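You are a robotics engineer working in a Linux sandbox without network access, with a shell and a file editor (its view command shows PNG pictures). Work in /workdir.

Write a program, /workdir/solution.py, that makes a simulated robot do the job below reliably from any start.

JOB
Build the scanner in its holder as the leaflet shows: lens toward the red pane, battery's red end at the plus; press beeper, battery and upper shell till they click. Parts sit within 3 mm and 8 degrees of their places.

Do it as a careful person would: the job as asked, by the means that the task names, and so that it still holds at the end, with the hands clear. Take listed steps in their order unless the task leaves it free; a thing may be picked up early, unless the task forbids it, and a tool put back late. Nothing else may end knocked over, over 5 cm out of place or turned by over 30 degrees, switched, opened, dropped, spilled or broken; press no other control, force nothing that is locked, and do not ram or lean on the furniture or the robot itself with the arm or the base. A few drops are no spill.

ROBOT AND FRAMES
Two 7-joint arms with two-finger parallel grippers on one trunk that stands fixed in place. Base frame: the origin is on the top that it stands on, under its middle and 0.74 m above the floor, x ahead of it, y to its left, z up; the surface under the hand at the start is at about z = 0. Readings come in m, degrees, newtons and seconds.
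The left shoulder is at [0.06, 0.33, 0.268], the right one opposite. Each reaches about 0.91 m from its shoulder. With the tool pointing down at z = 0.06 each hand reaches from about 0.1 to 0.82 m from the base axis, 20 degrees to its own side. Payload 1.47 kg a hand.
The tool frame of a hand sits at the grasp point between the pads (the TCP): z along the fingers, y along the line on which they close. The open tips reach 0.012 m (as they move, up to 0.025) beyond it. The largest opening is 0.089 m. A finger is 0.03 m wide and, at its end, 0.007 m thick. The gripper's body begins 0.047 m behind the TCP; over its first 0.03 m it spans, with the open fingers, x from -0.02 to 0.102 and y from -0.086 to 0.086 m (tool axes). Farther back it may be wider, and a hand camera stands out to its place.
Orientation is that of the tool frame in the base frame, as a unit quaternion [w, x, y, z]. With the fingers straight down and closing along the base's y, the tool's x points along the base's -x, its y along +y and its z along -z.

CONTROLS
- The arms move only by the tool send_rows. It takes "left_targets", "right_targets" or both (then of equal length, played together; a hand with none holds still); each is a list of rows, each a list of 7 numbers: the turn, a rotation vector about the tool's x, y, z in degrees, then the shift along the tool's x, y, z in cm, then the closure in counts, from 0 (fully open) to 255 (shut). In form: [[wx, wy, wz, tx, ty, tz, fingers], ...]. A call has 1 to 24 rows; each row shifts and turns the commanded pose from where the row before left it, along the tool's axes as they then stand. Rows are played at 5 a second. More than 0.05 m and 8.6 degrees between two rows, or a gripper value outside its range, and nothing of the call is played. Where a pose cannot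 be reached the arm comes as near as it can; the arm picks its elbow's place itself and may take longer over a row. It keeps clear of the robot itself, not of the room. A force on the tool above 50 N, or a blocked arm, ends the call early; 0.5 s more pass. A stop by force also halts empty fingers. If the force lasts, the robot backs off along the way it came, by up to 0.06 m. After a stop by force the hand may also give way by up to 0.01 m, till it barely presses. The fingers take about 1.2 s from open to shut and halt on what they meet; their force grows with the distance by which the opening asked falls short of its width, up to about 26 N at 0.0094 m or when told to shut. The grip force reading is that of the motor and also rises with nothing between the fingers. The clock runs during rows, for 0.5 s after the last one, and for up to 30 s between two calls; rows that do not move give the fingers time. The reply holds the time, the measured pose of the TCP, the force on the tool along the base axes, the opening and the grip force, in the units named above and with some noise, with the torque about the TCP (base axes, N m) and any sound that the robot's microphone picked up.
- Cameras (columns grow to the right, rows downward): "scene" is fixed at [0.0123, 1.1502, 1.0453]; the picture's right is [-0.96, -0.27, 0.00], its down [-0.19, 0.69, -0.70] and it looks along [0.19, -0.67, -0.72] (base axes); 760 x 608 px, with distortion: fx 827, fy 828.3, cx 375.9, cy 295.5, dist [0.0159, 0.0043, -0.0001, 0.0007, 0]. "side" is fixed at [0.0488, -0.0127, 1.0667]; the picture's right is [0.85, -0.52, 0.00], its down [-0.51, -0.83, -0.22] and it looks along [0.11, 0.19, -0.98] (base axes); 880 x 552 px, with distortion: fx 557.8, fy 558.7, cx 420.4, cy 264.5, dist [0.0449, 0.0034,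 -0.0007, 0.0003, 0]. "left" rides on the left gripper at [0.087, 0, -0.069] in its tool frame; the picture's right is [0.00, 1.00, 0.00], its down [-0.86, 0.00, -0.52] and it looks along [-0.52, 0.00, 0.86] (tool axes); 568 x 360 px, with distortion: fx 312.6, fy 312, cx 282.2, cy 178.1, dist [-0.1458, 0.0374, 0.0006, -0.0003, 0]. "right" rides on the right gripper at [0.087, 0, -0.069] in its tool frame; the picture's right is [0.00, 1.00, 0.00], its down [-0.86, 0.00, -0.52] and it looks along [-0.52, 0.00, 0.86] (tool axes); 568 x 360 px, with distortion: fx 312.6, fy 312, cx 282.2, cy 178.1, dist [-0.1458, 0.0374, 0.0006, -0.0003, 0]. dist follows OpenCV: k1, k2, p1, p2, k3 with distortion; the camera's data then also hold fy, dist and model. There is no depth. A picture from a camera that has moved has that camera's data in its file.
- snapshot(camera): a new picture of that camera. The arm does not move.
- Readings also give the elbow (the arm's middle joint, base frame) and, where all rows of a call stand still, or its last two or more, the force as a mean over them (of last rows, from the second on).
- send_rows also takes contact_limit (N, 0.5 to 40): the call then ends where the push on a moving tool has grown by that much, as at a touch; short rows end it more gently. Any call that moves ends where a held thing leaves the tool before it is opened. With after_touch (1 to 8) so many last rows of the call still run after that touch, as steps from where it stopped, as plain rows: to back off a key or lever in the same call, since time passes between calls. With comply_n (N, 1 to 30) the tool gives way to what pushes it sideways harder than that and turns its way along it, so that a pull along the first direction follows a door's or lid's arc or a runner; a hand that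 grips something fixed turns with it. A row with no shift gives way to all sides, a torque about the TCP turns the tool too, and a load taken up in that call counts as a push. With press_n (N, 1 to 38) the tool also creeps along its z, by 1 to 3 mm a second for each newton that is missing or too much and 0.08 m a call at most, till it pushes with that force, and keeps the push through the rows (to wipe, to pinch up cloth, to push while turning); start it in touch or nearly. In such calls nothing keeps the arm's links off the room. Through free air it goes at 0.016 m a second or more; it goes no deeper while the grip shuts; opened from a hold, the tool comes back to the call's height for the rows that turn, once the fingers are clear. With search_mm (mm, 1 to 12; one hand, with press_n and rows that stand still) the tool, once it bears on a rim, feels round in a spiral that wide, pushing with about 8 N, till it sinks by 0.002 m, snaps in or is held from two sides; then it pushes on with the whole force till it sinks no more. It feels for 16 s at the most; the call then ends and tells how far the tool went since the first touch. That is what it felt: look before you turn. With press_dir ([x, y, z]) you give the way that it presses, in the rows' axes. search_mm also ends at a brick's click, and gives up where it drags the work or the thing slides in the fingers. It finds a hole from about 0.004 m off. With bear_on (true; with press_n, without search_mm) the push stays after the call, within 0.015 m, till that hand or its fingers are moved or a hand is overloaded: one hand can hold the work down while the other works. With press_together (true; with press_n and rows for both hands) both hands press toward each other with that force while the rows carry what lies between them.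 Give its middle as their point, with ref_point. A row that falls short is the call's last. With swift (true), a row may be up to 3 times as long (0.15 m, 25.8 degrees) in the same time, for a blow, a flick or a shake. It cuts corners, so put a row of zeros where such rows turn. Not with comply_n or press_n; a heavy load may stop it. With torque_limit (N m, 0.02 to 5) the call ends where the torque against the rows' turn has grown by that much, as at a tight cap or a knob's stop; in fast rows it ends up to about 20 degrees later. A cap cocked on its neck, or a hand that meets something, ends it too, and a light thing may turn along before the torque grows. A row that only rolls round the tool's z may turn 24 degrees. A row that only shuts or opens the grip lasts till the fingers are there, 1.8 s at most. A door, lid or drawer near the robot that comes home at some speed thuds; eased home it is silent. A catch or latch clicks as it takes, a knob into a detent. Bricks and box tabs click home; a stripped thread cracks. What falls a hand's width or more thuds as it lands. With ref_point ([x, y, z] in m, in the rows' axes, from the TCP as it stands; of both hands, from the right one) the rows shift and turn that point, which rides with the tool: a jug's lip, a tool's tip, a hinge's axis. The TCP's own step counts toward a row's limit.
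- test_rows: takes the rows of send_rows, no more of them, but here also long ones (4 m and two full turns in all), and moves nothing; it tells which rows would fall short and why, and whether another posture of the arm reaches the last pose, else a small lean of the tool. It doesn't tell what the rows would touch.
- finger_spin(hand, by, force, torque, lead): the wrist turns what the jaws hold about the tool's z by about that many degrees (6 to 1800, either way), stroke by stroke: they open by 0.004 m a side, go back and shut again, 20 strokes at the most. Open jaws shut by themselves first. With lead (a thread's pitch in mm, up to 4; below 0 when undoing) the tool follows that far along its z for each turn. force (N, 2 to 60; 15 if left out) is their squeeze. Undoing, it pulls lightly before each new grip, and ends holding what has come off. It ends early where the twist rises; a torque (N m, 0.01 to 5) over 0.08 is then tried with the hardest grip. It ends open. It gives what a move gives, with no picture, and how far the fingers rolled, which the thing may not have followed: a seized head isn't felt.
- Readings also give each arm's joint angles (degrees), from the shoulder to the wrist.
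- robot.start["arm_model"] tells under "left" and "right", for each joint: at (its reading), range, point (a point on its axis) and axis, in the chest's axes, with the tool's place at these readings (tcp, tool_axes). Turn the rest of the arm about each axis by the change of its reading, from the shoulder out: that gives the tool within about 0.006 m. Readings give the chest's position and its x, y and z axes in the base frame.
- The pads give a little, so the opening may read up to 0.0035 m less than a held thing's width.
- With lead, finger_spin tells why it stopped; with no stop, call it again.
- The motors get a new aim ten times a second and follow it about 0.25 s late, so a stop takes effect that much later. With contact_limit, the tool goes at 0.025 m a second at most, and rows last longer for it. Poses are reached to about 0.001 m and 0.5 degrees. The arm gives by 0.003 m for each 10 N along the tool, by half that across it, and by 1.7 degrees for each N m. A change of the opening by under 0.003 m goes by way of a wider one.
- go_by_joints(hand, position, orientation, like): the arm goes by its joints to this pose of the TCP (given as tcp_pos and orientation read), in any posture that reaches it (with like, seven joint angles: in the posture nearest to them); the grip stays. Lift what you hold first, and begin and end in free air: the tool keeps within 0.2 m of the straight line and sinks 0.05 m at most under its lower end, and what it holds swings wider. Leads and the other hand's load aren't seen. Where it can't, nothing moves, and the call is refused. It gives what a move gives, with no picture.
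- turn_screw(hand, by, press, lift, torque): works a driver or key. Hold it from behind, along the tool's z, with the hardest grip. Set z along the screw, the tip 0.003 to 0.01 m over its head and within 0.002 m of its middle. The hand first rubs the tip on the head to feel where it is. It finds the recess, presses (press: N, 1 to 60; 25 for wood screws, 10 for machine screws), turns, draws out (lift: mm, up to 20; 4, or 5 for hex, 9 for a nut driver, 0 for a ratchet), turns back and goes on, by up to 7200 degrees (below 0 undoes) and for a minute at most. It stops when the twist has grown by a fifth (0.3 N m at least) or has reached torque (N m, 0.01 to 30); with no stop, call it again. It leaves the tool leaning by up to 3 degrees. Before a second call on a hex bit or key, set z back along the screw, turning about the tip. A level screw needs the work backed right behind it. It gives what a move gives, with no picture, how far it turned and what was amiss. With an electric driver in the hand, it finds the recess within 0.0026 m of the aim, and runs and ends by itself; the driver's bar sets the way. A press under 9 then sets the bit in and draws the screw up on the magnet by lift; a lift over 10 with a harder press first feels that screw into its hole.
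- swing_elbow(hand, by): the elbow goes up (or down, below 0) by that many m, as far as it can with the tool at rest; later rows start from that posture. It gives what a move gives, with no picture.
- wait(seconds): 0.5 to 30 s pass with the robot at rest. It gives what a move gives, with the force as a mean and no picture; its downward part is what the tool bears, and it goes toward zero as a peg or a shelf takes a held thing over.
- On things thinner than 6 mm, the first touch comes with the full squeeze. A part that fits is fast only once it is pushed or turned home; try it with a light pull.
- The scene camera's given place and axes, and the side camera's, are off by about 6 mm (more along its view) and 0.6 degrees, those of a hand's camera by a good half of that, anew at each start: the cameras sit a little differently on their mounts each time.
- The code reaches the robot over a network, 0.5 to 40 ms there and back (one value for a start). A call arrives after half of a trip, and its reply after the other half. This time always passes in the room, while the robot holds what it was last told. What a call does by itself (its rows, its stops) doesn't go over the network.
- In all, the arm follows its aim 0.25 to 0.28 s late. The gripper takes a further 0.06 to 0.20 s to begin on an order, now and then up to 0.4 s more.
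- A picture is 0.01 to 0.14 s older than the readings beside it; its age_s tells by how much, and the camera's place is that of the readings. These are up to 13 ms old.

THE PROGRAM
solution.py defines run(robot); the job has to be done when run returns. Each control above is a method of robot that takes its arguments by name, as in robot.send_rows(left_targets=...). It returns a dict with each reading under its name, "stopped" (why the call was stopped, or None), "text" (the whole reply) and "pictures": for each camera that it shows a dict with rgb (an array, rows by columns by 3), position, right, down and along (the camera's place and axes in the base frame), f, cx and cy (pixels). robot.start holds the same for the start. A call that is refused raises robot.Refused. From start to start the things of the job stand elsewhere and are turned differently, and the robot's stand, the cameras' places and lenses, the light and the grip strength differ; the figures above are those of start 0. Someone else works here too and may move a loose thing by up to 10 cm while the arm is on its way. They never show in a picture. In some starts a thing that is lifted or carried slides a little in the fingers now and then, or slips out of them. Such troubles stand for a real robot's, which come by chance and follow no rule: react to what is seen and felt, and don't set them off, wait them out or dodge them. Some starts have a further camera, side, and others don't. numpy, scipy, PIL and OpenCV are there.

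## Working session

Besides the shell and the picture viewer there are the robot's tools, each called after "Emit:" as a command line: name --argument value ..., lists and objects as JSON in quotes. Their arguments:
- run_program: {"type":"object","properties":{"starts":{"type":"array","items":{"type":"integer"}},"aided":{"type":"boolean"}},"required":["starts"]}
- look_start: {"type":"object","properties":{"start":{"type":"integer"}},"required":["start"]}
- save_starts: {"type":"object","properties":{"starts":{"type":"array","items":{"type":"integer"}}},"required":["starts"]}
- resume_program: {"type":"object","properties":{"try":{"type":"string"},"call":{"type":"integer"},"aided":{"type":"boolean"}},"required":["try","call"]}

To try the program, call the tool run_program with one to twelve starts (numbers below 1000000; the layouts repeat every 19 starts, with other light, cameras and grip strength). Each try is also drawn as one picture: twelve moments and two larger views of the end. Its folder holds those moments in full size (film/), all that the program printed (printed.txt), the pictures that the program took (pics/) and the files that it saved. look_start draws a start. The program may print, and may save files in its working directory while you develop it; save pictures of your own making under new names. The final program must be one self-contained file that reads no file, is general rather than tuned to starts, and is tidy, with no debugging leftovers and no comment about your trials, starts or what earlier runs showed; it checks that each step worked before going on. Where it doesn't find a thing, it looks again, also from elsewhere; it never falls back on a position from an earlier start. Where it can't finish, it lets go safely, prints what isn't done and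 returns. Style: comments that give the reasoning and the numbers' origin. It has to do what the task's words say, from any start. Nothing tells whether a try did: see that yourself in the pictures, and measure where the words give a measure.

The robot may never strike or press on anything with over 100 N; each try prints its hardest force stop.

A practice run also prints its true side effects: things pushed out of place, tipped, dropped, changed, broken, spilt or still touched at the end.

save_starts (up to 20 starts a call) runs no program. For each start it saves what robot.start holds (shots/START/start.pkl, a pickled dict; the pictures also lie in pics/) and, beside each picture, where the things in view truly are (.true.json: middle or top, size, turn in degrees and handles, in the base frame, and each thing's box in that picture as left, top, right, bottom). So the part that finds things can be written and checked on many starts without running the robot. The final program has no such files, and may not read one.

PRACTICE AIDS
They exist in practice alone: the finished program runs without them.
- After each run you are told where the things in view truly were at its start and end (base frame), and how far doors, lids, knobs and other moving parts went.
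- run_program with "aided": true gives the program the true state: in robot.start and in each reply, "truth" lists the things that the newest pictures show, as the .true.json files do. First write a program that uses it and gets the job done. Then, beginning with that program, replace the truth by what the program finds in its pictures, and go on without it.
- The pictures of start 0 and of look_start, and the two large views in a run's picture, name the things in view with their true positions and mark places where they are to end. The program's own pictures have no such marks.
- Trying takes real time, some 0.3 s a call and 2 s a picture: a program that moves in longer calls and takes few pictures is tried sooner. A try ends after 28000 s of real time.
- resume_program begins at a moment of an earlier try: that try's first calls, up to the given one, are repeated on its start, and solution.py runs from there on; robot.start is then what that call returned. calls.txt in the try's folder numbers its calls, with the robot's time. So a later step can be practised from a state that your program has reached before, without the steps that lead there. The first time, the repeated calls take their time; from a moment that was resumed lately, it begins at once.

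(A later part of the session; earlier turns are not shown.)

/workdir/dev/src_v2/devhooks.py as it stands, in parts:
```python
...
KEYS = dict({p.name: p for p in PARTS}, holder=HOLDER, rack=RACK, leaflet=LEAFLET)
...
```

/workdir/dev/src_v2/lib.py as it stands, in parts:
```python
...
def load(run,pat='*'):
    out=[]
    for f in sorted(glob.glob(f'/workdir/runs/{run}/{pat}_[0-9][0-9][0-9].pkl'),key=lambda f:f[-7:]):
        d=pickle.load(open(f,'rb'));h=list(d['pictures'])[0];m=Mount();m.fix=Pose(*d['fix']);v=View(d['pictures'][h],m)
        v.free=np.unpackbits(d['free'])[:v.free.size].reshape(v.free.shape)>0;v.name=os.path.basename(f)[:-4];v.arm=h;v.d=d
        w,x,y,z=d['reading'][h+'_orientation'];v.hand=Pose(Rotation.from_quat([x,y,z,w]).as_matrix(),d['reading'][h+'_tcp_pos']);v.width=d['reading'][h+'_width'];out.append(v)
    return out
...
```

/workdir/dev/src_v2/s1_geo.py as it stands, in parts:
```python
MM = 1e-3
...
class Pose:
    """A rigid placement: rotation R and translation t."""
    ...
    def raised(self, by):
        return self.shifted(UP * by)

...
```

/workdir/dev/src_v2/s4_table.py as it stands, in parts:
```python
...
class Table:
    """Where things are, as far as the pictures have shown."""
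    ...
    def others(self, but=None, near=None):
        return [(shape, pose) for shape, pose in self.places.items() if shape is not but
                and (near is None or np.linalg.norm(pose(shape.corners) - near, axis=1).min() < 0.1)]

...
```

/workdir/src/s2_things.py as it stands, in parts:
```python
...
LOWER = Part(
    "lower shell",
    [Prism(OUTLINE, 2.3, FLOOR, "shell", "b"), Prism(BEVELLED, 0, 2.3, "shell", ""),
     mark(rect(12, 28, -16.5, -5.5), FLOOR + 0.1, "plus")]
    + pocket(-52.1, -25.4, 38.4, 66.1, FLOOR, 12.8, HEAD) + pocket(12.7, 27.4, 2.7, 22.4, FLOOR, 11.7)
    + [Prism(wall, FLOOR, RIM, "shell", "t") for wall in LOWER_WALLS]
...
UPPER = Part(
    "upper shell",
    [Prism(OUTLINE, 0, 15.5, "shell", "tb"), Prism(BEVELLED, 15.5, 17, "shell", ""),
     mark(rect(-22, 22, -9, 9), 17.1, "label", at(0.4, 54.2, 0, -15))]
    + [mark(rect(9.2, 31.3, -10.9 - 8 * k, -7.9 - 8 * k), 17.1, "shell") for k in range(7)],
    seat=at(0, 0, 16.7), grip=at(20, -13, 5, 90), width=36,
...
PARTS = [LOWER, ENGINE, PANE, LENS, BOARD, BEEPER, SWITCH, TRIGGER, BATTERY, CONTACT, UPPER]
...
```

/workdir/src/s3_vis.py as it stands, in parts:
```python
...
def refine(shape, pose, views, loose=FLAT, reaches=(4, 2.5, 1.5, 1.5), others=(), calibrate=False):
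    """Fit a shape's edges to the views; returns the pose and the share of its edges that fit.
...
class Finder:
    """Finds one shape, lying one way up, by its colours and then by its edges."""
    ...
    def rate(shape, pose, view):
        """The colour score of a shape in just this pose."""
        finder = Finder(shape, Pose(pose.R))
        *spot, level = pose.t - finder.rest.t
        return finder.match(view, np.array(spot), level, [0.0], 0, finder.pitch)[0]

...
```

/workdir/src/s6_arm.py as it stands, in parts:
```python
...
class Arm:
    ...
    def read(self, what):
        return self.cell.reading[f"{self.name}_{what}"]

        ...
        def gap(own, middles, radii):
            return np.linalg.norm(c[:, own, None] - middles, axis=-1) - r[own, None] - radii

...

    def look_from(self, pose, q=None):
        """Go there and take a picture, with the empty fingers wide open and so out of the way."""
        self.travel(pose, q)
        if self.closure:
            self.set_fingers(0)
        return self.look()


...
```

```bash
cd /workdir; for s in 19 20; do grep "TRIAL\|Trying\|=====" runs/031_start$s/log.txt | sed 's/  */ /g; s/TRIAL//; s/\[ /[/g' | cut -c1-215; done
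```

```text
===== lower shell call 46 clock 61.3 cpu 24
 lower sh A from [0.66 0.94] to [0.21 -0.51] h [5.84 0.11] t 6 F [0.9, 1.0, 0.5] true [0.47 -0.41 0.01] tilt 0 clicks 0 it sank and bears again, or is held from;
 lower sh B from [-0.13 -0.19] to [0.11 -0.16] h [3.32 1.27] t 5 F [5.1, 6.3, 2.8] true [0.37 -0.18 0.2 ] tilt 1 clicks 0 
 lower sh A from [-0.64 0.57] to [-1.1 -0.64] h [6.7 -1.8] t 18 F [-0.8, -1.4, 10.2] true [1.16 1.07 -2.1 ] tilt 0 clicks 0 ;
 lower sh B from [-0.04 0.12] to [0.09 0.27] h [5.81 -0.93] t 5 F [1.0, 4.0, 2.8] true [0.61 -0.31 -1.07] tilt 0 clicks 0 
 lower sh A from [-0.52 0.47] to [0.02 -0.71] h [3.68 -1.66] t 17 F [6.4, 2.8, 3.1] true [0.52 -0.07 -1.8 ] tilt 0 clicks 0 ;
 lower sh B from [-1.47 0.92] to [-0.35 -0.34] h [4.49 -1.96] t 5 F [-3.3, -5.1, 3.9] true [1. 0.28 -2.21] tilt 0 clicks 0 
===== scan engine call 130 clock 228.2 cpu 30
 scan eng A from [1.36 -0.65] to [-1.54 -0.03] h [7.4 0.5] t 6 F [-0.2, -1.1, 0.3] true [-0.24 0.23 0.35] tilt 0 clicks 0 it sank and bears again, or is held from;
 scan eng B from [-1.16 -0.41] to [-1.16 -0.41] h [0.2] t 0 F [-0.3, 0.4, 0.2] true [0.4 0.19 0.05] tilt 0 clicks 0 
 scan eng A from [-0.48 1.94] to [-0.48 1.94] h [0.3] t 0 F [0.8, 1.4, 1.3] true [-0.13 0.31 0.15] tilt 0 clicks 0 
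 scan eng B from [1.09 0.31] to [0.76 -0.12] h [5.3 0.2] t 5 F [0.8, 2.9, 3.4] true [-0.22 0.39 0.05] tilt 0 clicks 0 
 scan eng A from [0.75 -0.06] to [0.75 -0.06] h [0.3] t 0 F [-1.3, 0.1, 0.5] true [-0.14 0.48 0.15] tilt 0 clicks 0 
 scan eng B from [-2.54 0.72] to [-1.18 -0.34] h [7.7 0.1] t 5 F [1.0, -0.2, 4.6] true [-0.2 0.25 -0.05] tilt 0 clicks 0 
===== red pane call 214 clock 338.3 cpu 33
 red pane A from [-0.36 -1.13] to [0.6 0.93] h [10.52 -0.51] t 4 F [-1.4, -0.4, 1.2] true [-1.36 -0.12 -1.22] tilt 1 clicks 0 it sank and bears again, or is held from;
 red pane B from [0.25 -0.29] to [-0.45 -0. ] h [9.91 2.49] t 5 F [1.0, 3.3, 1.8] true [-0.35 -0.18 -1.22] tilt 5 clicks 0 
 red pane A from [-0.41 -0.39] to [-0.95 2.66] h [7.79 -1.26] t 18 F [1.2, -6.7, 7.2] true [-0.55 -0.3 -0.95] tilt 1 clicks 0 ;
 red pane B from [0.39 -1.04] to [0.59 -1.86] h [10.04 9.99 7.8 1.44] t 16 F [1.5, 4.7, 5.9] true [0.24 -0.35 -1.27] tilt 11 clicks 0 
 red pane A from [-0.44 -1.61] to [-0.44 -1.61] h [1.27] t 0 F [0.7, 0.2, -0.8] true [1.02 0.43 -3.44] tilt 11 clicks 0 
 red pane B from [-1.13 0.83] to [-0.89 -0.65] h [8.95 1.56] t 5 F [-1.9, -4.5, 4.3] true [0.29 0.4 -3.14] tilt 11 clicks 0 
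===== lamp lens call 301 clock 472.2 cpu 37
 lamp len A from [0.39 -0.18] to [-1.44 1.65] h [11. 0.01] t 8 F [1.0, -1.5, 0.3] true [-1.25 -0.21 -0.71] tilt 1 clicks 0 it sank and bears again, or is held from;
 lamp len B from [-1.29 1.19] to [-1.12 1.76] h [7.7 -0.2] t 5 F [2.2, -0.9, 1.9] true [-1.35 -0.49 0.1 ] tilt 1 clicks 0 
 lamp len A from [-0.31 -1.01] to [1.62 -0.49] h [7.7 0.3] t 10 F [0.3, 1.2, 1.0] true [-1.5 0.46 -0.37] tilt 2 clicks 0 it sank and bears again, or is held from;
 lamp len B from [0.89 -0.37] to [0.76 -0.29] h [4.6 0. ] t 5 F [2.0, -2.5, 1.7] true [-0.73 0.14 -0.7 ] tilt 1 clicks 0 
 lamp len A from [-1.39 1.13] to [0.92 0.07] h [12.9 0.22] t 5 F [-1.3, -0.1, 2.1] true [-0.93 0.11 -0.5 ] tilt 1 clicks 0 it sank and bears again, or is held from;
 lamp len B from [0.46 1.31] to [0.83 2.37] h [11.1 -0.4] t 5 F [-0.3, 0.2, 2.8] true [-1.22 0.39 -1.1 ] tilt 1 clicks 0 
===== circuit board call 385 clock 596.4 cpu 40
 circuit A from [-0.87 -0.59] to [-1.09 0.44] h [6.17 0.16] t 8 F [0.6, -1.3, -0.5] true [-0.68 -0.06 -0.54] tilt 0 clicks 0 it sank and bears again, or is held from;
 circuit B from [0.5 1.04] to [0.5 1.04] h [0.22] t 0 F [2.3, 1.4, 1.2] true [-0.6 0.38 -0.49] tilt 0 clicks 0 
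 circuit A from [1.53 -1.91] to [0.23 0.45] h [5.79 -0.07] t 5 F [-0.3, 0.8, 1.4] true [-0.42 -0.35 -0.77] tilt 0 clicks 0 it sank and bears again, or is held from;
 circuit B from [0.69 0.63] to [0.75 0.72] h [3.42 -0.09] t 5 F [3.1, 3.8, 4.2] true [-0.51 -0.15 -0.78] tilt 0 clicks 0 
 circuit A from [0.69 -1.8 ] to [-0.54 0.41] h [5.72 -0.51] t 4 F [0.0, 0.9, 1.3] true [-0.74 -0.65 -1.21] tilt 0 clicks 0 it sank and bears again, or is held from;
 circuit B from [-1.2 1.11] to [-1.2 1.11] h [0.91] t 0 F [-0.1, -1.1, -0.3] true [-0.51 -0.15 -0.78] tilt 0 clicks 0 
===== beeper call 468 clock 710.6 cpu 44
 beeper B from [0.26 1.3 ] to [0.26 1.3 ] h [0.08] t 0 F [-0.7, 0.2, 0.5] true [-0.77 0.16 -0.47] tilt 1 clicks 1 
===== trigger switch call 503 clock 757.0 cpu 48
 trigger A from [1.1 0.68] to [-1.04 1.79] h [3.4 -0.35] t 17 F [-4.5, -8.4, 9.3] true [-1.4 0.29 -0.03] tilt 2 clicks 0 ;
 trigger B from [-0.7 1.4] to [-0.7 1.4] h [-0.29] t 0 F [0.4, 0.2, 1.0] true [-1.04 0.43 -0.99] tilt 1 clicks 0 
 trigger A from [0.51 -0.61] to [1.33 1.68] h [4.51 -0.17] t 12 F [0.5, -1.1, 1.6] true [-0.37 -0.85 -0.87] tilt 3 clicks 0 it sank and bears again, or is held fro;
 trigger B from [-0.82 -2.05] to [-0.35 -0.18] h [6.79 -0.49] t 5 F [1.9, -1.0, 4.1] true [-0.75 -0.45 -1.19] tilt 2 clicks 0 
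 trigger A from [-1.01 -0.59] to [0.27 0.14] h [4.2 -0.12] t 7 F [2.3, 1.4, 0.9] true [-0.69 -0.2 -0.83] tilt 3 clicks 0 it sank and bears again, or is held fro;
 trigger B from [-0.65 -0.88] to [-0.73 -0.18] h [4.43 -0.51] t 5 F [3.2, -0.2, 3.6] true [-0.32 -0.11 -1.21] tilt 2 clicks 0 
===== trigger call 584 clock 895.7 cpu 51
 trigger A from [-0.35 -0.89] to [-1.26 -0.09] h [11.49 -0.37] t 16 F [-0.5, -0.8, 0.5] true [-0.25 0.22 -0.58] tilt 0 clicks 0 it sank and bears again, or is held from;
 trigger B from [-2.02 -0.79] to [-0.64 0.4 ] h [11.59 -0.2 ] t 5 F [-0.2, -0.3, 3.3] true [-0.61 0.58 -0.41] tilt 1 clicks 0 
 trigger A from [-1.08 -0.21] to [1.02 0.37] h [11.59 -0.02] t 6 F [0.4, -1.0, 0.3] true [-0.19 -0.39 -0.21] tilt 3 clicks 0 it sank and bears again, or is held from;
 trigger B from [-1.63 -0.05] to [-1.31 -0.26] h [11.69 11.59 -0.1 ] t 11 F [0.6, 0.4, -0.1] true [-0.23 -0.06 -0.31] tilt 0 clicks 0 
 trigger A from [0.88 -0.06] to [-0.88 0.05] h [9.6 -0.29] t 5 F [-0.4, -0.8, 0.6] true [-0.26 0.19 -0.49] tilt 0 clicks 0 it sank and bears again, or is held from;
 trigger B from [1.55 1.69] to [-0.01 1.82] h [9.69 -0.11] t 5 F [1.0, -0.6, 3.2] true [-0.11 -0.07 -0.31] tilt 0 clicks 0 
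===== battery call 674 clock 1035.2 cpu 55
 battery B from [-0.57 1.51] to [-0.57 1.51] h [6.09] t 0 F [-0.4, 0.2, -0.5] true [-0.08 -0.11 -0.31] tilt 8 clicks 0 
Trying again: the right arm was stopped on its way.
Trying again: the battery slipped out of the fingers.
Trying again: the battery slipped out of the fingers.
Trying again: the fingers did not get a proper hold of the battery.
Trying again: the fingers did not get a proper hold of the battery.
Trying again: the fingers did not get a proper hold of the battery.
Trying again: the fingers landed on something beside the battery.
Trying again: the fingers landed on something beside the battery.
Trying again: the fingers did not get a proper hold of the battery.
Trying again: the fingers did not get a proper hold of the battery.
Trying again: the fingers did not get a proper hold of the battery.
Trying again: the fingers did not get a proper hold of the battery.
===== lower shell call 48 clock 67.6 cpu 23
 lower sh A from [1.21 0.46] to [-0.29 -1.46] h [7.22 -1.29] t 18 F [-5.0, -10.5, 14.7] true [-0.51 -0.1 -1.3 ] tilt 0 clicks 0 ;
 lower sh B from [0.65 -0.94] to [0.65 -0.94] h [0.84] t 0 F [0.5, 2.3, -1.0] true [-1.14 0.04 -1.15] tilt 1 clicks 0 
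 lower sh A from [1.81 1.01] to [0.34 -0.54] h [6.34 -1.09] t 14 F [-1.1, -1.2, -0.1] true [-0.74 -0.27 -1.09] tilt 0 clicks 0 it sank and bears again, or is held fro;
 lower sh B from [-1.8 0.05] to [-0.54 -0.09] h [9.73 3.99 2.28] t 11 F [-1.6, -6.3, 2.3] true [-1.2 -0.18 0.27] tilt 2 clicks 0 
 lower sh A from [-1.29 1.09] to [-0.29 -1.36] h [8.39 0.29] t 12 F [0.6, 0.1, 0.5] true [-0.46 0.07 0.28] tilt 0 clicks 0 it sank and bears again, or is held fro;
 lower sh B from [-1.48 0.55] to [-0.17 -0.05] h [7.99 3.66 1.91] t 11 F [-2.5, -8.2, 1.7] true [-0.19 0.13 -0.09] tilt 1 clicks 0 
===== scan engine call 138 clock 250.0 cpu 29
 scan eng A from [-0.6 -0.06] to [0.78 -0.69] h [5.9 0.2] t 3 F [-1.3, -0.1, 0.2] true [-1.17 0.08 0.05] tilt 0 clicks 0 it sank and bears again, or is held fro;
 scan eng B from [-2.28 -1.27] to [-0.21 -1.08] h [8.3 0.2] t 5 F [-0.8, 0.4, 3.2] true [-1.22 0.23 0.05] tilt 0 clicks 0 
 scan eng A from [1.13 -2.09] to [1.13 -2.09] h [0.4] t 0 F [0.2, 0.5, 0.1] true [-1.63 0.21 0.26] tilt 0 clicks 0 
 scan eng B from [-3.16 1.39] to [-1.27 0.69] h [8.1 8.11 5.2 7.6 ] t 16 F [-3.3, 1.6, 1.9] true [-1.54 -0.22 0.45] tilt 0 clicks 0 
 scan eng A from [1.71 0.41] to [-0.3 -2.13] h [6.1 0.21] t 9 F [0.3, 0.5, -0.1] true [-1.69 -0.49 0.07] tilt 1 clicks 0 it sank and bears again, or is held fro;
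 scan eng B from [-1.61 1.71] to [0.01 -0.43] h [8.4 0.1] t 5 F [-2.3, -4.2, 4.3] true [-1.25 0.01 -0.06] tilt 0 clicks 0 
===== red pane call 248 clock 423.3 cpu 43
 red pane A from [0.24 -0.23] to [0.24 -0.23] h [1.27] t 0 F [1.2, 0.6, -0.5] true [-1.06 0.48 -0.45] tilt 1 clicks 0 
 red pane B from [-1.48 -0.91] to [-1.48 -0.91] h [1.41] t 0 F [0.6, 0.8, -0.9] true [-0.12 -0.02 -0.29] tilt 2 clicks 0 
 red pane A from [0.62 -0.11] to [0.62 -0.11] h [0.41] t 0 F [0.1, 0.8, 0.4] true [-1.03 0.51 -0.29] tilt 2 clicks 0 
 red pane B from [-0.78 2.62] to [0.72 0.78] h [12.12 0.08] t 5 F [-0.7, -0.9, 3.6] true [-0.05 0.18 0.38] tilt 2 clicks 0 
 red pane A from [-0.84 -1.12] to [-0.84 -1.12] h [1.2] t 0 F [0.7, 0.9, -1.0] true [0.02 -0.01 0.5 ] tilt 2 clicks 0 
 red pane B from [-1.58 1.12] to [-0.81 1.14] h [12.01 0.21] t 5 F [-1.0, -2.3, 4.3] true [-0.69 0.45 0.51] tilt 2 clicks 0 
===== lamp lens call 330 clock 524.4 cpu 47
 lamp len A from [1.6 1.64] to [0.87 -1.11] h [12.1 -0.1] t 5 F [-0.4, -0.6, 2.2] true [-1.67 -0.01 -0.78] tilt 4 clicks 0 it sank and bears again, or is held fro;
 lamp len B from [-1.34 -0.21] to [-0.8 0.71] h [14.13 14.02 2.23] t 11 F [-3.2, 0.3, 2.4] true [-1.17 -0.37 2.52] tilt 0 clicks 0 
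 lamp len A from [-1.95 1.53] to [1.06 -1.02] h [14.13 8.52 0.83] t 15 F [-1.6, 0.4, 1.6] true [-0.94 -0.14 0.14] tilt 1 clicks 0 it sank and bears again, or is held fro; it sank and bears again, or is held fro;
 lamp len B from [-0.01 1.59] to [-0.22 0.48] h [12.52 0.33] t 5 F [-2.4, -0.4, 4.4] true [-1.17 0.23 0.62] tilt 2 clicks 0 
 lamp len A from [-1.41 0.76] to [0.96 -0.94] h [10.72 0.43] t 8 F [0.7, -1.0, 0.7] true [-0.93 0.38 -0.25] tilt 1 clicks 0 it sank and bears again, or is held fro;
 lamp len B from [1.65 1.42] to [-0.19 0.41] h [12.52 0.33] t 5 F [-2.7, 0.4, 3.1] true [-0.52 -0.71 0.62] tilt 1 clicks 0 
===== circuit board call 419 clock 660.7 cpu 51
 circuit A from [-0.77 -0.55] to [1.14 -2.49] h [4.02 0.01] t 7 F [0.1, -0.3, 0.3] true [-1.63 -0.28 -0.67] tilt 1 clicks 0 it sank and bears again, or is held fro;
 circuit B from [0.99 0.23] to [0.61 -0.32] h [7.11 6.95 0.09] t 11 F [-3.4, 0.1, 4.3] true [-1.55 -0.24 -0.63] tilt 1 clicks 0 
 circuit A from [-2.69 -0.03] to [0.38 -1.42] h [6. -0.32] t 4 F [0.3, -1.1, 1.0] true [-1.47 0.42 -1.01] tilt 0 clicks 0 it sank and bears again, or is held fro;
 circuit B from [0.93 -1.02] to [0.93 -1.02] h [-0.2] t 0 F [0.1, 0.9, 0.7] true [-1.36 -0.04 -0.9 ] tilt 1 clicks 0 
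 circuit A from [1.29 -0.82] to [1.29 -0.82] h [-0.06] t 0 F [-0.4, -0.2, 1.0] true [-1.16 0.14 -0.77] tilt 1 clicks 0 
 circuit B from [-0.76 1.03] to [-0.69 -0.3 ] h [7.04 0.12] t 5 F [-3.5, -1.3, 4.3] true [-0.96 0.43 -0.59] tilt 1 clicks 0 
===== beeper call 507 clock 785.6 cpu 55
 beeper A from [0.2 0.74] to [0.2 0.74] h [0.21] t 0 F [0.0, -0.2, 1.5] true [-0.32 -0.46 0.66] tilt 0 clicks 1 
===== trigger switch call 540 clock 834.0 cpu 61
 trigger A from [1.48 -0.04] to [1.48 -0.04] h [0.33] t 0 F [0.5, 0.1, -0.2] true [0.45 0.53 -0.37] tilt 1 clicks 0 
 trigger B from [-1.25 -0.29] to [-0.54 -0.24] h [3.75 -2.92] t 5 F [-1.2, -3.6, 4.4] true [0.25 -0.12 -3.62] tilt 0 clicks 0 
 trigger A from [-0.89 -1.56] to [1.04 -1.56] h [5.59 0.25] t 12 F [1.4, 0.7, 1.2] true [-0.36 -0.61 -0.46] tilt 1 clicks 0 it sank and bears again, or is held fro;
 trigger B from [-1.36 -1.61] to [-0.98 -0.5 ] h [7.64 1.71] t 5 F [-0.6, -3.1, 3.0] true [-0.49 -0.48 1.01] tilt 1 clicks 0 
 trigger A from [0.64 -1.12] to [0.64 -1.12] h [1.61] t 0 F [0.0, 0.8, 0.7] true [-0.09 -0.2 0.91] tilt 1 clicks 0 
 trigger B from [-0.41 -0.66] to [-0.41 -0.66] h [1.84] t 0 F [-0.6, -0.5, 0.7] true [0.18 -0.31 1.14] tilt 1 clicks 0 
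===== trigger call 624 clock 952.2 cpu 64
 trigger A from [-0.8 -0.24] to [1.66 -0.57] h [11.91 -0.19] t 2 F [-1.1, 0.3, 1.0] true [0.13 0.21 -0.42] tilt 0 clicks 0 it sank and bears again, or is held from;
 trigger B from [-1.48 0.32] to [1.18 -1.24] h [12.07 0.12] t 5 F [0.1, -0.3, 1.0] true [0.91 -0.24 -0.28] tilt 0 clicks 0 
 trigger A from [2.25 2.62] to [1.33 -1.43] h [12.19 -0.21] t 10 F [1.2, 1.0, 0.6] true [0.48 0.14 -0.52] tilt 1 clicks 0 it sank and bears again, or is held from;
 trigger B from [-2.64 -1.69] to [1.04 0.55] h [11.78 0.5 ] t 5 F [-0.9, 0.0, -0.2] true [0.21 0.16 -0.76] tilt 1 clicks 0 
 trigger A from [0.68 0.58] to [0.68 0.58] h [-0.15] t 0 F [-0.8, 0.5, 0.8] true [0.22 -0.14 -0.4 ] tilt 2 clicks 0 
 trigger B from [-0.11 0.32] to [0.49 0.49] h [5.04 -0.31] t 5 F [-3.7, 1.2, 0.9] true [0.85 -0.47 -0.7 ] tilt 2 clicks 0 
===== battery call 711 clock 1071.9 cpu 68
 battery A from [-1.07 0.46] to [0.41 -0.21] h [8.1 4.01] t 7 F [-1.0, 0.8, 0.8] true [1.05 0.39 1.61] tilt 9 clicks 0 it sank and bears again, or is held from;
===== contact plate call 752 clock 1130.7 cpu 70
 contact A from [-0.1 1.63] to [0.37 -1.16] h [11.2 0.19] t 4 F [-1.0, 0.4, 0.7] true [-0.65 0.26 -0.46] tilt 0 clicks 0 it sank and bears again, or is held from;
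 contact B from [-2.09 0.5 ] to [-0.32 -0.53] h [11.08 0.09] t 5 F [-4.0, 0.0, 4.0] true [0.05 0.39 0.44] tilt 2 clicks 0 
 contact A from [-1.12 -1.1 ] to [-1.12 -1.1 ] h [0.07] t 0 F [0.0, -2.5, 0.6] true [-0.35 -0.16 -0.58] tilt 2 clicks 0 
 contact B from [-1.07 0.09] to [-0.08 -0.58] h [9.75 -0.02] t 5 F [-2.3, -1.2, 3.3] true [0.1 0.15 -0.67] tilt 3 clicks 0 
 contact A from [-0.19 -1.78] to [-0.19 -1.78] h [0.09] t 0 F [0.3, 0.9, 0.2] true [-0.24 -0.16 -0.56] tilt 3 clicks 0 
 contact B from [0.45 -2.77] to [1.31 -1.24] h [12.29 0.17] t 5 F [0.0, 0.3, 3.6] true [-0.06 0.27 0.52] tilt 3 clicks 0 
===== upper shell call 837 clock 1242.3 cpu 74
Trying again: the upper shell slipped out of the fingers.
 upper sh B from [-1.15 1.48] to [0.63 -0.55] h [11.62 4.74 0.5 ] t 11 F [-2.5, -5.2, 3.3] true [0.26 -0.16 -0.25] tilt 0 clicks 1 
```

View /workdir/runs/031_start19/film.png

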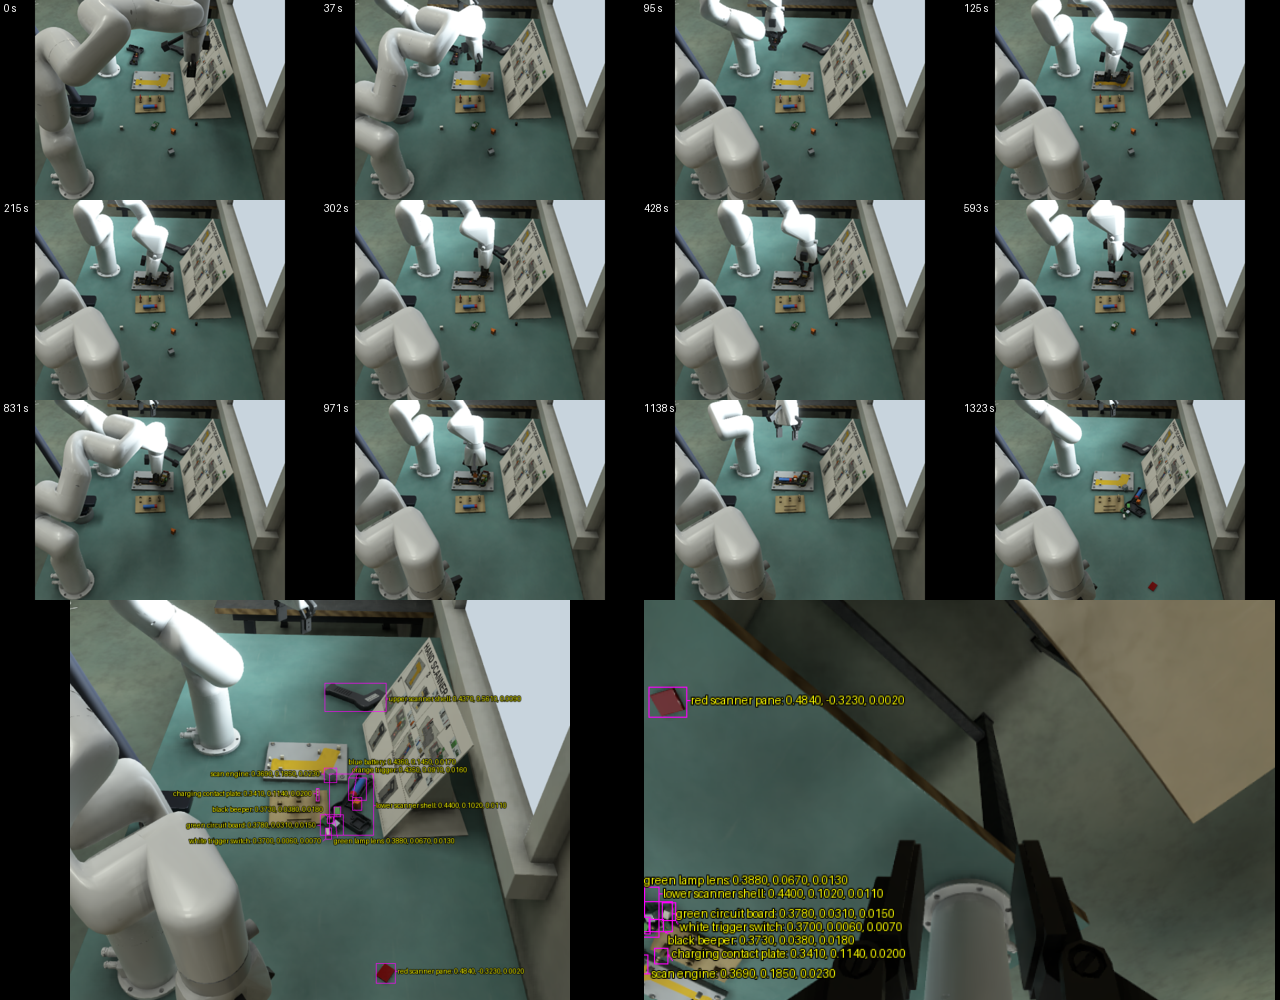

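```bash
cd /workdir; sed -n '/TRIAL battery/,$p' runs/031_start19/log.txt | grep -v "pic\|track\| fit \|peaks" | sed 's/  */ /g; s/\[ /[/g' | cut -c1-190 | head -60; grep -h inspect runs/031_start*/log.txt | sed 's/  */ /g; s/\[ /[/g' | cut -c1-220
```

```text
TRIAL battery B from [-0.57 1.51] to [-0.57 1.51] h [6.09] t 0 F [-0.4, 0.2, -0.5] true [-0.08 -0.11 -0.31] tilt 8 clicks 0 
 hold 0.76 slide 0.0 width 17.9 true [0.3 0.07 -0.5 ] tilt 8
 shell 0.50 [-0.84 0.46 -0. ] yaw -1.1 tilt 0.0
 probe 0 aim [0. 0.] at [-0.05 0.58] heights [6.19 4.59] clicks 1
 press 10 [0.49 0.24 4.1 ] clicks 1
 press 16 [-0.41 2.14 2. ] clicks 1
 call 710 send_rows ['heard: snap']
 press 24 [0.09 3.44 -0.3 ] clicks 2
Trying again: the right arm was stopped on its way.
 relay right 0.0 [265.94 230.37 56.83] yaw 179.8 tilt 165.0 -> 0.2 [320. 390. 0.] yaw 180.0 tilt 0.0
 confirm 0.72 <err [0.32 -0.89 -0.4 ] yaw -0.1 tilt 17>
 confirm 0.60 <err [-0.41 -0.69 -0.4 ] yaw -0.1 tilt 17>
 both <err [0.16 -0.84 -0.4 ] yaw -0.1 tilt 17>
 shut 17.1 of 18.0 [-0.39 0.44 1.17]
 baseline 0.55 [-0.24 -0.06 -0.21] yaw -0.3 tilt 0.1
 call 723 send_rows stopped in row 4 (right hand): the held thing left the tool; the commanded pose is now the measured one []
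Trying again: the battery slipped out of the fingers.
 REFUSED [17.7 -29.7 -2.2 161.1 6.6 58.6 29.4] [-41.5 -80.14 46.35 173.57 55.58 91.48 55. ] it found no way there; nothing moved
 search battery at [247.5 231. 24.5] views 4 1.29 [268. 230.09 19.31] yaw -90.8 tilt 0.3 <err [-0.96 0.09 -0.69] yaw 0.2 tilt 13>
 relay right 0.0 [266.74 230.11 57.57] yaw -0.8 tilt 165.0 -> 0.1 [320. 390. 0.] yaw 150.0 tilt 0.0
 confirm 0.78 <err [-0.42 -0.02 -0.69] yaw 0.1 tilt 13>
 confirm 0.77 <err [-0.63 -0.14 -0.69] yaw 0.2 tilt 13>
 both <err [-0.54 -0.11 -0.69] yaw 0.1 tilt 13>
 shut 17.6 of 18.0 [-0.05 -0.21 -0.27]
 baseline 0.69 [0.03 0.22 0.83] yaw 0.9 tilt 0.2
 call 765 go_by_joints stopped (right hand): the held thing left the tool; the commanded pose is now the measured one ['heard: thud, thud, thud']
Trying again: the battery slipped out of the fingers.
 search battery at [436.5 161. 7. ] views 4 1.41 [432.83 140.55 7.97] yaw 161.4 tilt 0.4 <err [-0.15 -0.39 -0.03] yaw -0.6 tilt 8>
 direct right 0.3 0.0 spare 0.016
 confirm 0.79 <err [-0.82 0.38 -0.03] yaw -0.6 tilt 8>
 confirm 0.65 <err [0.31 -0.72 -0.03] yaw -1.0 tilt 8>
 both <err [0.02 -0.13 -0.03] yaw -0.9 tilt 8>
 shut 35.7 of 18.0 [1.33 0.28 1.2 ]
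Trying again: the fingers did not get a proper hold of the battery.
 direct right 0.3 0.0 spare 0.016
 confirm 0.81 <err [-0.46 -0.3 -0.03] yaw -0.1 tilt 8>
 confirm 0.67 <err [-0.27 -0.14 -0.03] yaw -0.4 tilt 8>
 both <err [-0.34 -0.23 -0.03] yaw -0.4 tilt 8>
 shut 23.3 of 18.0 [1.29 0.78 3.1 ]
Trying again: the fingers did not get a proper hold of the battery.
 direct right 0.3 0.0 spare 0.016
 confirm 0.82 <err [-0.56 -0.41 -0.03] yaw -0.4 tilt 8>
 confirm 0.68 <err [-0.42 -0.39 -0.03] yaw -0.9 tilt 8>
 both <err [-0.53 -0.41 -0.03] yaw -0.6 tilt 8>
 shut 34.8 of 18.0 [-0.13 0.36 1.1 ]
Trying again: the fingers did not get a proper hold of the battery.
 direct right 0.4 0.0 spare 0.016
 confirm 0.81 <err [-0.38 -0.85 -0.03] yaw -0.4 tilt 8>
 confirm 0.66 <err [-0.32 -0.68 -0.03] yaw -0.8 tilt 8>
 both <err [-0.37 -0.76 -0.03] yaw -0.6 tilt 8>
Trying again: the fingers landed on something beside the battery.
 direct right 0.4 0.0 spare 0.016
 confirm 0.77 <err [-0.36 -1.03 -0.03] yaw -1.2 tilt 8>
 confirm 0.65 <err [-0.39 -0.91 -0.03] yaw -0.8 tilt 8>
 both <err [-0.38 -0.98 -0.03] yaw -1.1 tilt 8>
Trying again: the fingers landed on something beside the battery.
 direct right 0.4 0.0 spare 0.016
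 confirm 0.83 <err [-0.66 -0.13 -0.03] yaw -0.5 tilt 8>
 confirm 0.69 <err [-0.24 -0.02 -0.03] yaw -1.0 tilt 8>
 both <err [-0.47 -0.1 -0.03] yaw -0.7 tilt 8>
 inspect [(0.84, '[-0.02 0.45 -0.2 ] yaw 0.1 tilt 0.2'), (0.7, '[0.07 0.15 0.73] yaw 0.2 tilt 0.7')] true <err [-1.06 -0.1 -0. ] yaw -0.3 tilt 0>
 inspect [(0.8, '[0.04 0.86 -0.36] yaw -0.4 tilt 0.4'), (0.64, '[-0.27 1.04 0.49] yaw -0.7 tilt 1.3')] true <err [-1.56 0.04 -0.15] yaw -0.3 tilt 0>
 inspect [(0.77, '[0.14 0.66 -0.54] yaw -0.3 tilt 1.1'), (0.61, '[0.15 0.7 2.67] yaw 0.1 tilt 1.3')] true <err [-0.75 -0.31 -0.7 ] yaw -0.3 tilt 0>
 inspect [(0.73, '[0.36 0.62 -0.08] yaw -1.9 tilt 1.7'), (0.59, '[0.25 0.28 3.69] yaw -2.0 tilt 1.2')] true <err [-0.83 -0.75 -0.7 ] yaw 1.4 tilt 0>
 inspect [(0.85, '[-0.01 -0.45 -0.76] yaw 0.1 tilt 0.1'), (0.48, '[-0.2 0.68 2.85] yaw 0.1 tilt 0.8')] true <err [0.02 -1.01 -0.7 ] yaw -0.4 tilt 0>
 inspect [(0.8, '[0.24 0.54 -0.62] yaw 0.3 tilt 1.7'), (0.57, '[0.06 1.09 4.69] yaw -0.1 tilt 3.4')] true <err [-1.29 -0.21 0.45] yaw -2.3 tilt 0>
 inspect [(0.81, '[0.89 -0.5 -0.57] yaw -1.0 tilt 0.2'), (0.55, '[0.72 -0.61 1.54] yaw 0.5 tilt 1.9')] true <err [0.64 0.6 -0.7 ] yaw -0.4 tilt 0>
 inspect [(0.81, '[1.36 -0.04 -0.31] yaw -0.2 tilt 3.3'), (0.81, '[1.33 -0.04 -0.27] yaw -0.1 tilt 3.2')] true <err [-0.65 0.9 -0.2 ] yaw -0.2 tilt 3>
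 inspect [(0.8, '[-0.41 0.45 -0.24] yaw -0.9 tilt 0.1'), (0.66, '[-0.5 0.19 1.01] yaw -0.7 tilt 1.3')] true <err [-0.18 0.61 -0. ] yaw 0.2 tilt 0>
 inspect [(0.78, '[-0.28 0.36 -0.09] yaw 1.4 tilt 2.3'), (0.78, '[-0.09 0.34 0. ] yaw 1.4 tilt 2.0')] true <err [-0.27 0.99 -0.15] yaw 0.1 tilt 0>
 inspect [(0.81, '[1.04 -1.41 -0.86] yaw 1.1 tilt 2.7'), (0.58, '[0.68 0.03 2.65] yaw -0.4 tilt 1.9')] true <err [-0.81 0.74 -0.7 ] yaw -0.8 tilt 0>
 inspect [(0.76, '[0.79 0.57 -0.46] yaw 0.8 tilt 1.4'), (0.62, '[0.18 0.54 1.28] yaw 0.8 tilt 2.9')] true <err [-0.53 0.84 -0.7 ] yaw -0.9 tilt 0>
 inspect [(0.81, '[-0.39 0.77 -0.5 ] yaw -0.8 tilt 0.4'), (0.79, '[-0.34 0.76 -0.33] yaw -0.7 tilt 0.4')] true <err [-0.96 -0.47 -0.7 ] yaw 0.2 tilt 0>
 inspect [(0.83, '[1.27 0.41 -0.87] yaw 0.5 tilt 3.0'), (0.57, '[1.28 1. 4.12] yaw 0.4 tilt 4.8')] true <err [-1.09 0.55 0.45] yaw 0.3 tilt 0>
 inspect [(0.78, '[0.25 0.43 -0.61] yaw -1.5 tilt 1.3'), (0.56, '[0.43 0.47 3.32] yaw -1.0 tilt 2.1')] true <err [-0.22 1.02 -0.7 ] yaw 0.3 tilt 0>
 inspect [(0.75, '[0.71 0.38 -0.18] yaw 0.9 tilt 4.0'), (0.74, '[0.59 0.44 -0. ] yaw 0.4 tilt 3.4')] true <err [-0.12 -0.04 -0.2 ] yaw 0.2 tilt 3>
 inspect [(0.76, '[-0.12 0.42 0.11] yaw 0.2 tilt 0.1'), (0.59, '[-0.09 -0.81 2.17] yaw 0.3 tilt 2.7')] true <err [0.26 0.07 -0.4 ] yaw 0.2 tilt 2>
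 inspect [(0.67, '[0.55 1.17 -0.53] yaw -0.0 tilt 2.9'), (0.57, '[1.34 1.03 4.01] yaw 0.1 tilt 2.8')] true <err [0.02 2.18 -0.65] yaw -0.0 tilt 0>
 inspect [(0.7, '[0.79 0. 0.24] yaw 0.8 tilt 0.5'), (0.49, '[-0.3 -1.01 2.55] yaw -0.2 tilt 1.7')] true <err [0.28 1.45 -0.75] yaw -0.0 tilt 0>
```

```bash
cd /workdir/src; sed -n '/snap/,$p' ../runs/031_start19/log.txt | grep -n "press 24" -A6 | cut -c1-200 | head; sed -n '745,770p' ../runs/031_start19/calls.txt | tr '\n' ';'; cat > t19.py <<'EOF'
exec(open('lib.py').read())
# inspection statistics: placed parts against empty seats
note=lambda *a:None
for run in sys.argv[1:]:
  for part in PARTS:
    V=[v for v in load(run,part.name.replace(' ','')) if v.d['caller']=='look_from'][-3:]
    if len(V)<3 or 'lower shell' not in V[0].d['places']: continue
    T=Table();T.places={KEYS[n]:Pose(*p) for n,p in V[0].d['places'].items()};out=[]
    for q in PARTS:
        goal=T.places[LOWER]*q.seat;others=T.others(q,goal.t)
        if q is UPPER and part is not UPPER: continue
        fits=[refine(q,goal.raised(dz*MM),V,(1,1,2,3,3,3),(3,2,1.5),others) for dz in (0,4)];p,s=max(fits,key=lambda f:f[1])
        c=np.mean([Finder.rate(q,p,v) for v in V])
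        out.append(f"{'' if PARTS.index(q)<=PARTS.index(part) else '~'}{q.name[-6:]} {s:.2f}/{c:.2f}/{np.linalg.norm(p(q.middle)-goal(q.middle))*1000:.1f}/{p.gap(goal)[1]:.0f}")
    print(' '.join(out))
EOF
python3 t19.py 031_start19 031_start20
```

```text
127:   press 24 [ 0.09  3.44 -0.3 ] clicks 2
128-Trying again: the right arm was stopped on its way.
129-   relay right 0.0 [265.94 230.37  56.83] yaw 179.8 tilt 165.0 -> 0.2 [320. 390.   0.] yaw 180.0 tilt 0.0
130-      pic 119 call 714
131-      track 0.26/0.72 [268.32 229.11  19.6 ] yaw -90.1 tilt 0.0 | 0.27/0.71 [268.22 229.11  19.6 ] yaw -90.1 tilt 0.0
132-   confirm 0.72 <err [ 0.32 -0.89 -0.4 ] yaw -0.1 tilt 17>
133-      pic 120 call 717
745 1105.8 s send_rows;746 1108.3 s go_by_joints;747 1110.9 s go_by_joints;748 1113.9 s go_by_joints;749 1113.9 s snapshot;750 1116.9 s go_by_joints;751 1116.9 s snapshot;752 1119.8 s go_by_joints;753 1119.8 s snapshot;754 1121.8 s go_by_joints;755 1121.8 s snapshot;756 1124.9 s go_by_joints;757 1124.9 s snapshot;758 1128.0 s go_by_joints;759 1128.0 s snapshot;760 1137.9 s go_by_joints;761 1139.4 s go_by_joints;762 1139.4 s snapshot;763 1141.4 s go_by_joints;764 1141.4 s snapshot;765 1143.3 s go_by_joints;766 1143.3 s snapshot;767 1144.7 s send_rows;768 1146.0 s send_rows;769 1147.5 s send_rows;770 1147.5 s snapshot; shell 0.84/0.19/0.5/0 ~engine 0.39/-0.08/3.9/2 ~d pane 0.45/0.01/0.6/3 ~p lens 0.49/0.01/1.9/1 ~ board 0.31/-0.35/0.6/1 ~beeper 0.27/-0.15/4.0/1 ~switch 0.49/0.03/1.2/3 ~rigger 0.38/-0.00/1.5/3 ~attery 0.45/-0.31/4.8/2 ~ plate 0.32/-0.15/2.0/3
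 shell 0.83/0.16/0.7/0 engine 0.80/-0.05/1.0/1 ~d pane 0.45/-0.01/1.8/2 ~p lens 0.51/0.01/1.0/4 ~ board 0.32/-0.29/0.7/2 ~beeper 0.29/-0.15/4.1/1 ~switch 0.47/-0.06/3.4/5 ~rigger 0.37/0.00/3.5/5 ~attery 0.45/-0.31/4.8/2 ~ plate 0.34/-0.15/2.6/4
 shell 0.84/0.16/0.5/0 engine 0.83/0.20/0.3/0 d pane 0.77/0.30/0.8/1 ~p lens 0.50/0.01/1.4/4 ~ board 0.33/-0.30/0.7/2 ~beeper 0.26/-0.15/4.1/2 ~switch 0.47/-0.06/3.8/5 ~rigger 0.38/0.01/3.8/4 ~attery 0.43/-0.30/5.1/2 ~ plate 0.37/-0.17/1.1/5
 shell 0.82/0.14/0.3/0 engine 0.80/0.16/0.6/1 d pane 0.72/0.37/0.7/2 p lens 0.73/0.67/0.4/3 ~ board 0.33/-0.26/0.9/2 ~beeper 0.31/-0.13/4.4/2 ~switch 0.45/0.02/1.2/3 ~rigger 0.33/-0.00/1.5/2 ~attery 0.46/-0.30/5.0/2 ~ plate 0.36/-0.15/0.8/3
 shell 0.84/0.03/0.4/0 engine 0.84/0.23/0.5/0 d pane 0.77/0.39/1.1/2 p lens 0.77/0.47/0.8/1  board 0.85/0.10/0.9/0 ~beeper 0.48/-0.21/1.0/2 ~switch 0.42/-0.05/4.3/2 ~rigger 0.35/-0.00/1.3/1 ~attery 0.44/-0.30/4.9/2 ~ plate 0.36/-0.14/1.4/5
 shell 0.83/0.02/0.6/0 engine 0.82/0.23/0.2/0 d pane 0.78/0.38/0.9/2 p lens 0.82/0.44/0.6/2  board 0.81/0.05/0.7/1 beeper 0.80/0.13/1.0/2 ~switch 0.44/-0.05/4.4/3 ~rigger 0.36/0.00/4.1/4 ~attery 0.42/-0.29/4.2/1 ~ plate 0.33/-0.15/0.4/5
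 shell 0.71/0.09/0.7/0 engine 0.73/0.28/0.1/1 d pane 0.77/0.37/1.0/1 p lens 0.73/0.39/0.9/1  board 0.73/-0.01/1.0/1 beeper 0.78/0.08/1.3/2 switch 0.81/0.26/1.2/1 ~rigger 0.36/-0.01/1.5/5 ~attery 0.35/-0.32/0.4/1 ~ plate 0.31/-0.06/2.0/3
 shell 0.83/0.02/1.0/0 engine 0.83/0.23/0.5/1 d pane 0.78/0.36/0.8/1 p lens 0.81/0.44/0.9/2  board 0.82/0.05/0.5/0 beeper 0.79/0.05/0.7/1 switch 0.81/0.39/1.1/1 rigger 0.81/0.71/0.8/3 ~attery 0.44/-0.26/1.0/2 ~ plate 0.39/-0.14/2.4/5
 shell 0.21/0.00/2.6/1 engine 0.21/-0.03/3.0/3 d pane 0.11/-0.00/1.5/2 p lens 0.24/0.07/5.5/5  board 0.12/-0.06/4.0/5 beeper 0.12/-0.32/1.8/1 switch 0.15/-0.02/1.2/0 rigger 0.10/-0.00/7.4/2 attery 0.30/0.00/1.4/3 ~ plate 0.00/-0.00/0.0/0
 shell 0.80/0.21/0.6/1 ~engine 0.39/-0.14/3.3/4 ~d pane 0.43/0.02/1.0/3 ~p lens 0.41/0.00/1.4/6 ~ board 0.26/-0.35/1.4/2 ~beeper 0.27/-0.13/4.1/2 ~switch 0.46/0.07/3.6/7 ~rigger 0.34/-0.01/3.6/4 ~attery 0.39/-0.32/0.7/1 ~ plate 0.44/-0.09/2.6/4
 shell 0.78/0.18/1.0/0 engine 0.78/-0.03/0.6/3 ~d pane 0.44/0.03/1.6/1 ~p lens 0.45/0.00/0.6/6 ~ board 0.26/-0.31/3.2/2 ~beeper 0.27/-0.13/4.0/0 ~switch 0.44/0.11/1.3/4 ~rigger 0.33/-0.00/4.5/2 ~attery 0.38/-0.31/1.6/2 ~ plate 0.38/-0.08/1.0/3
 shell 0.79/0.16/1.2/0 engine 0.77/0.13/1.2/3 d pane 0.81/0.25/1.8/3 ~p lens 0.44/0.01/0.5/4 ~ board 0.27/-0.31/4.6/1 ~beeper 0.26/-0.13/3.8/0 ~switch 0.44/0.12/1.2/4 ~rigger 0.35/0.00/0.8/4 ~attery 0.39/-0.31/2.1/1 ~ plate 0.38/-0.07/2.1/4
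 shell 0.78/0.16/1.1/0 engine 0.75/0.09/0.4/3 d pane 0.80/0.27/1.1/2 p lens 0.76/0.62/1.2/2 ~ board 0.26/-0.29/0.9/2 ~beeper 0.25/-0.10/3.2/1 ~switch 0.44/0.10/3.1/5 ~rigger 0.34/0.00/0.6/2 ~attery 0.38/-0.31/2.3/2 ~ plate 0.38/-0.08/1.7/3
 shell 0.81/0.07/0.4/0 engine 0.80/0.18/0.5/2 d pane 0.82/0.26/0.9/2 p lens 0.72/0.56/1.0/1  board 0.81/0.01/1.0/1 ~beeper 0.49/-0.08/4.2/2 ~switch 0.45/0.10/1.3/5 ~rigger 0.34/-0.01/3.7/4 ~attery 0.39/-0.32/1.7/1 ~ plate 0.37/-0.07/1.5/3
 shell 0.79/0.06/1.2/0 engine 0.76/0.18/0.9/2 d pane 0.79/0.25/1.5/3 p lens 0.76/0.51/1.6/3  board 0.79/-0.05/1.7/0 beeper 0.83/0.12/1.6/3 ~switch 0.48/0.12/1.3/4 ~rigger 0.34/0.00/0.8/2 ~attery 0.40/-0.31/1.7/2 ~ plate 0.36/-0.09/0.6/3
 shell 0.79/0.04/0.9/0 engine 0.77/0.16/0.9/3 d pane 0.84/0.24/0.9/3 p lens 0.74/0.52/1.1/2  board 0.77/-0.04/1.4/0 beeper 0.78/0.06/1.2/3 switch 0.78/0.26/0.9/2 ~rigger 0.38/-0.02/0.5/4 ~attery 0.39/-0.30/2.5/1 ~ plate 0.38/-0.08/2.4/4
 shell 0.79/0.03/0.3/0 engine 0.79/0.29/0.6/1 d pane 0.76/0.33/0.5/1 p lens 0.80/0.53/0.9/2  board 0.80/-0.04/0.6/0 beeper 0.77/0.10/0.5/3 switch 0.83/0.32/0.6/1 rigger 0.75/0.60/0.4/4 ~attery 0.37/-0.35/4.5/1 ~ plate 0.35/-0.13/2.6/2
 shell 0.79/-0.11/0.4/0 engine 0.80/0.29/0.8/1 d pane 0.80/0.34/0.8/1 p lens 0.76/0.55/0.4/3  board 0.83/-0.03/0.4/1 beeper 0.78/0.12/0.5/3 switch 0.84/0.28/0.6/0 rigger 0.78/0.59/0.8/4 attery 0.76/0.36/0.5/0 ~ plate 0.37/-0.04/2.5/6
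 shell 0.80/-0.12/0.9/1 engine 0.80/0.30/0.3/1 d pane 0.79/0.32/0.8/2 p lens 0.78/0.51/0.9/3  board 0.81/-0.04/1.1/0 beeper 0.79/0.11/1.0/3 switch 0.87/0.26/1.0/1 rigger 0.77/0.59/1.0/3 attery 0.79/0.39/1.4/1  plate 0.67/0.20/1.4/3
 shell 0.61/0.24/2.0/2 engine 0.00/-0.09/0.0/0 d pane 0.00/0.02/0.0/0 p lens 0.00/-0.00/0.0/0  board 0.00/-0.50/0.0/0 beeper 0.00/-0.12/0.0/0 switch 0.00/0.01/0.0/0 rigger 0.87/0.37/1.6/1 attery 0.00/-0.37/0.0/0  plate 0.00/-0.21/0.0/0  shell 0.70/0.38/0.9/1
```

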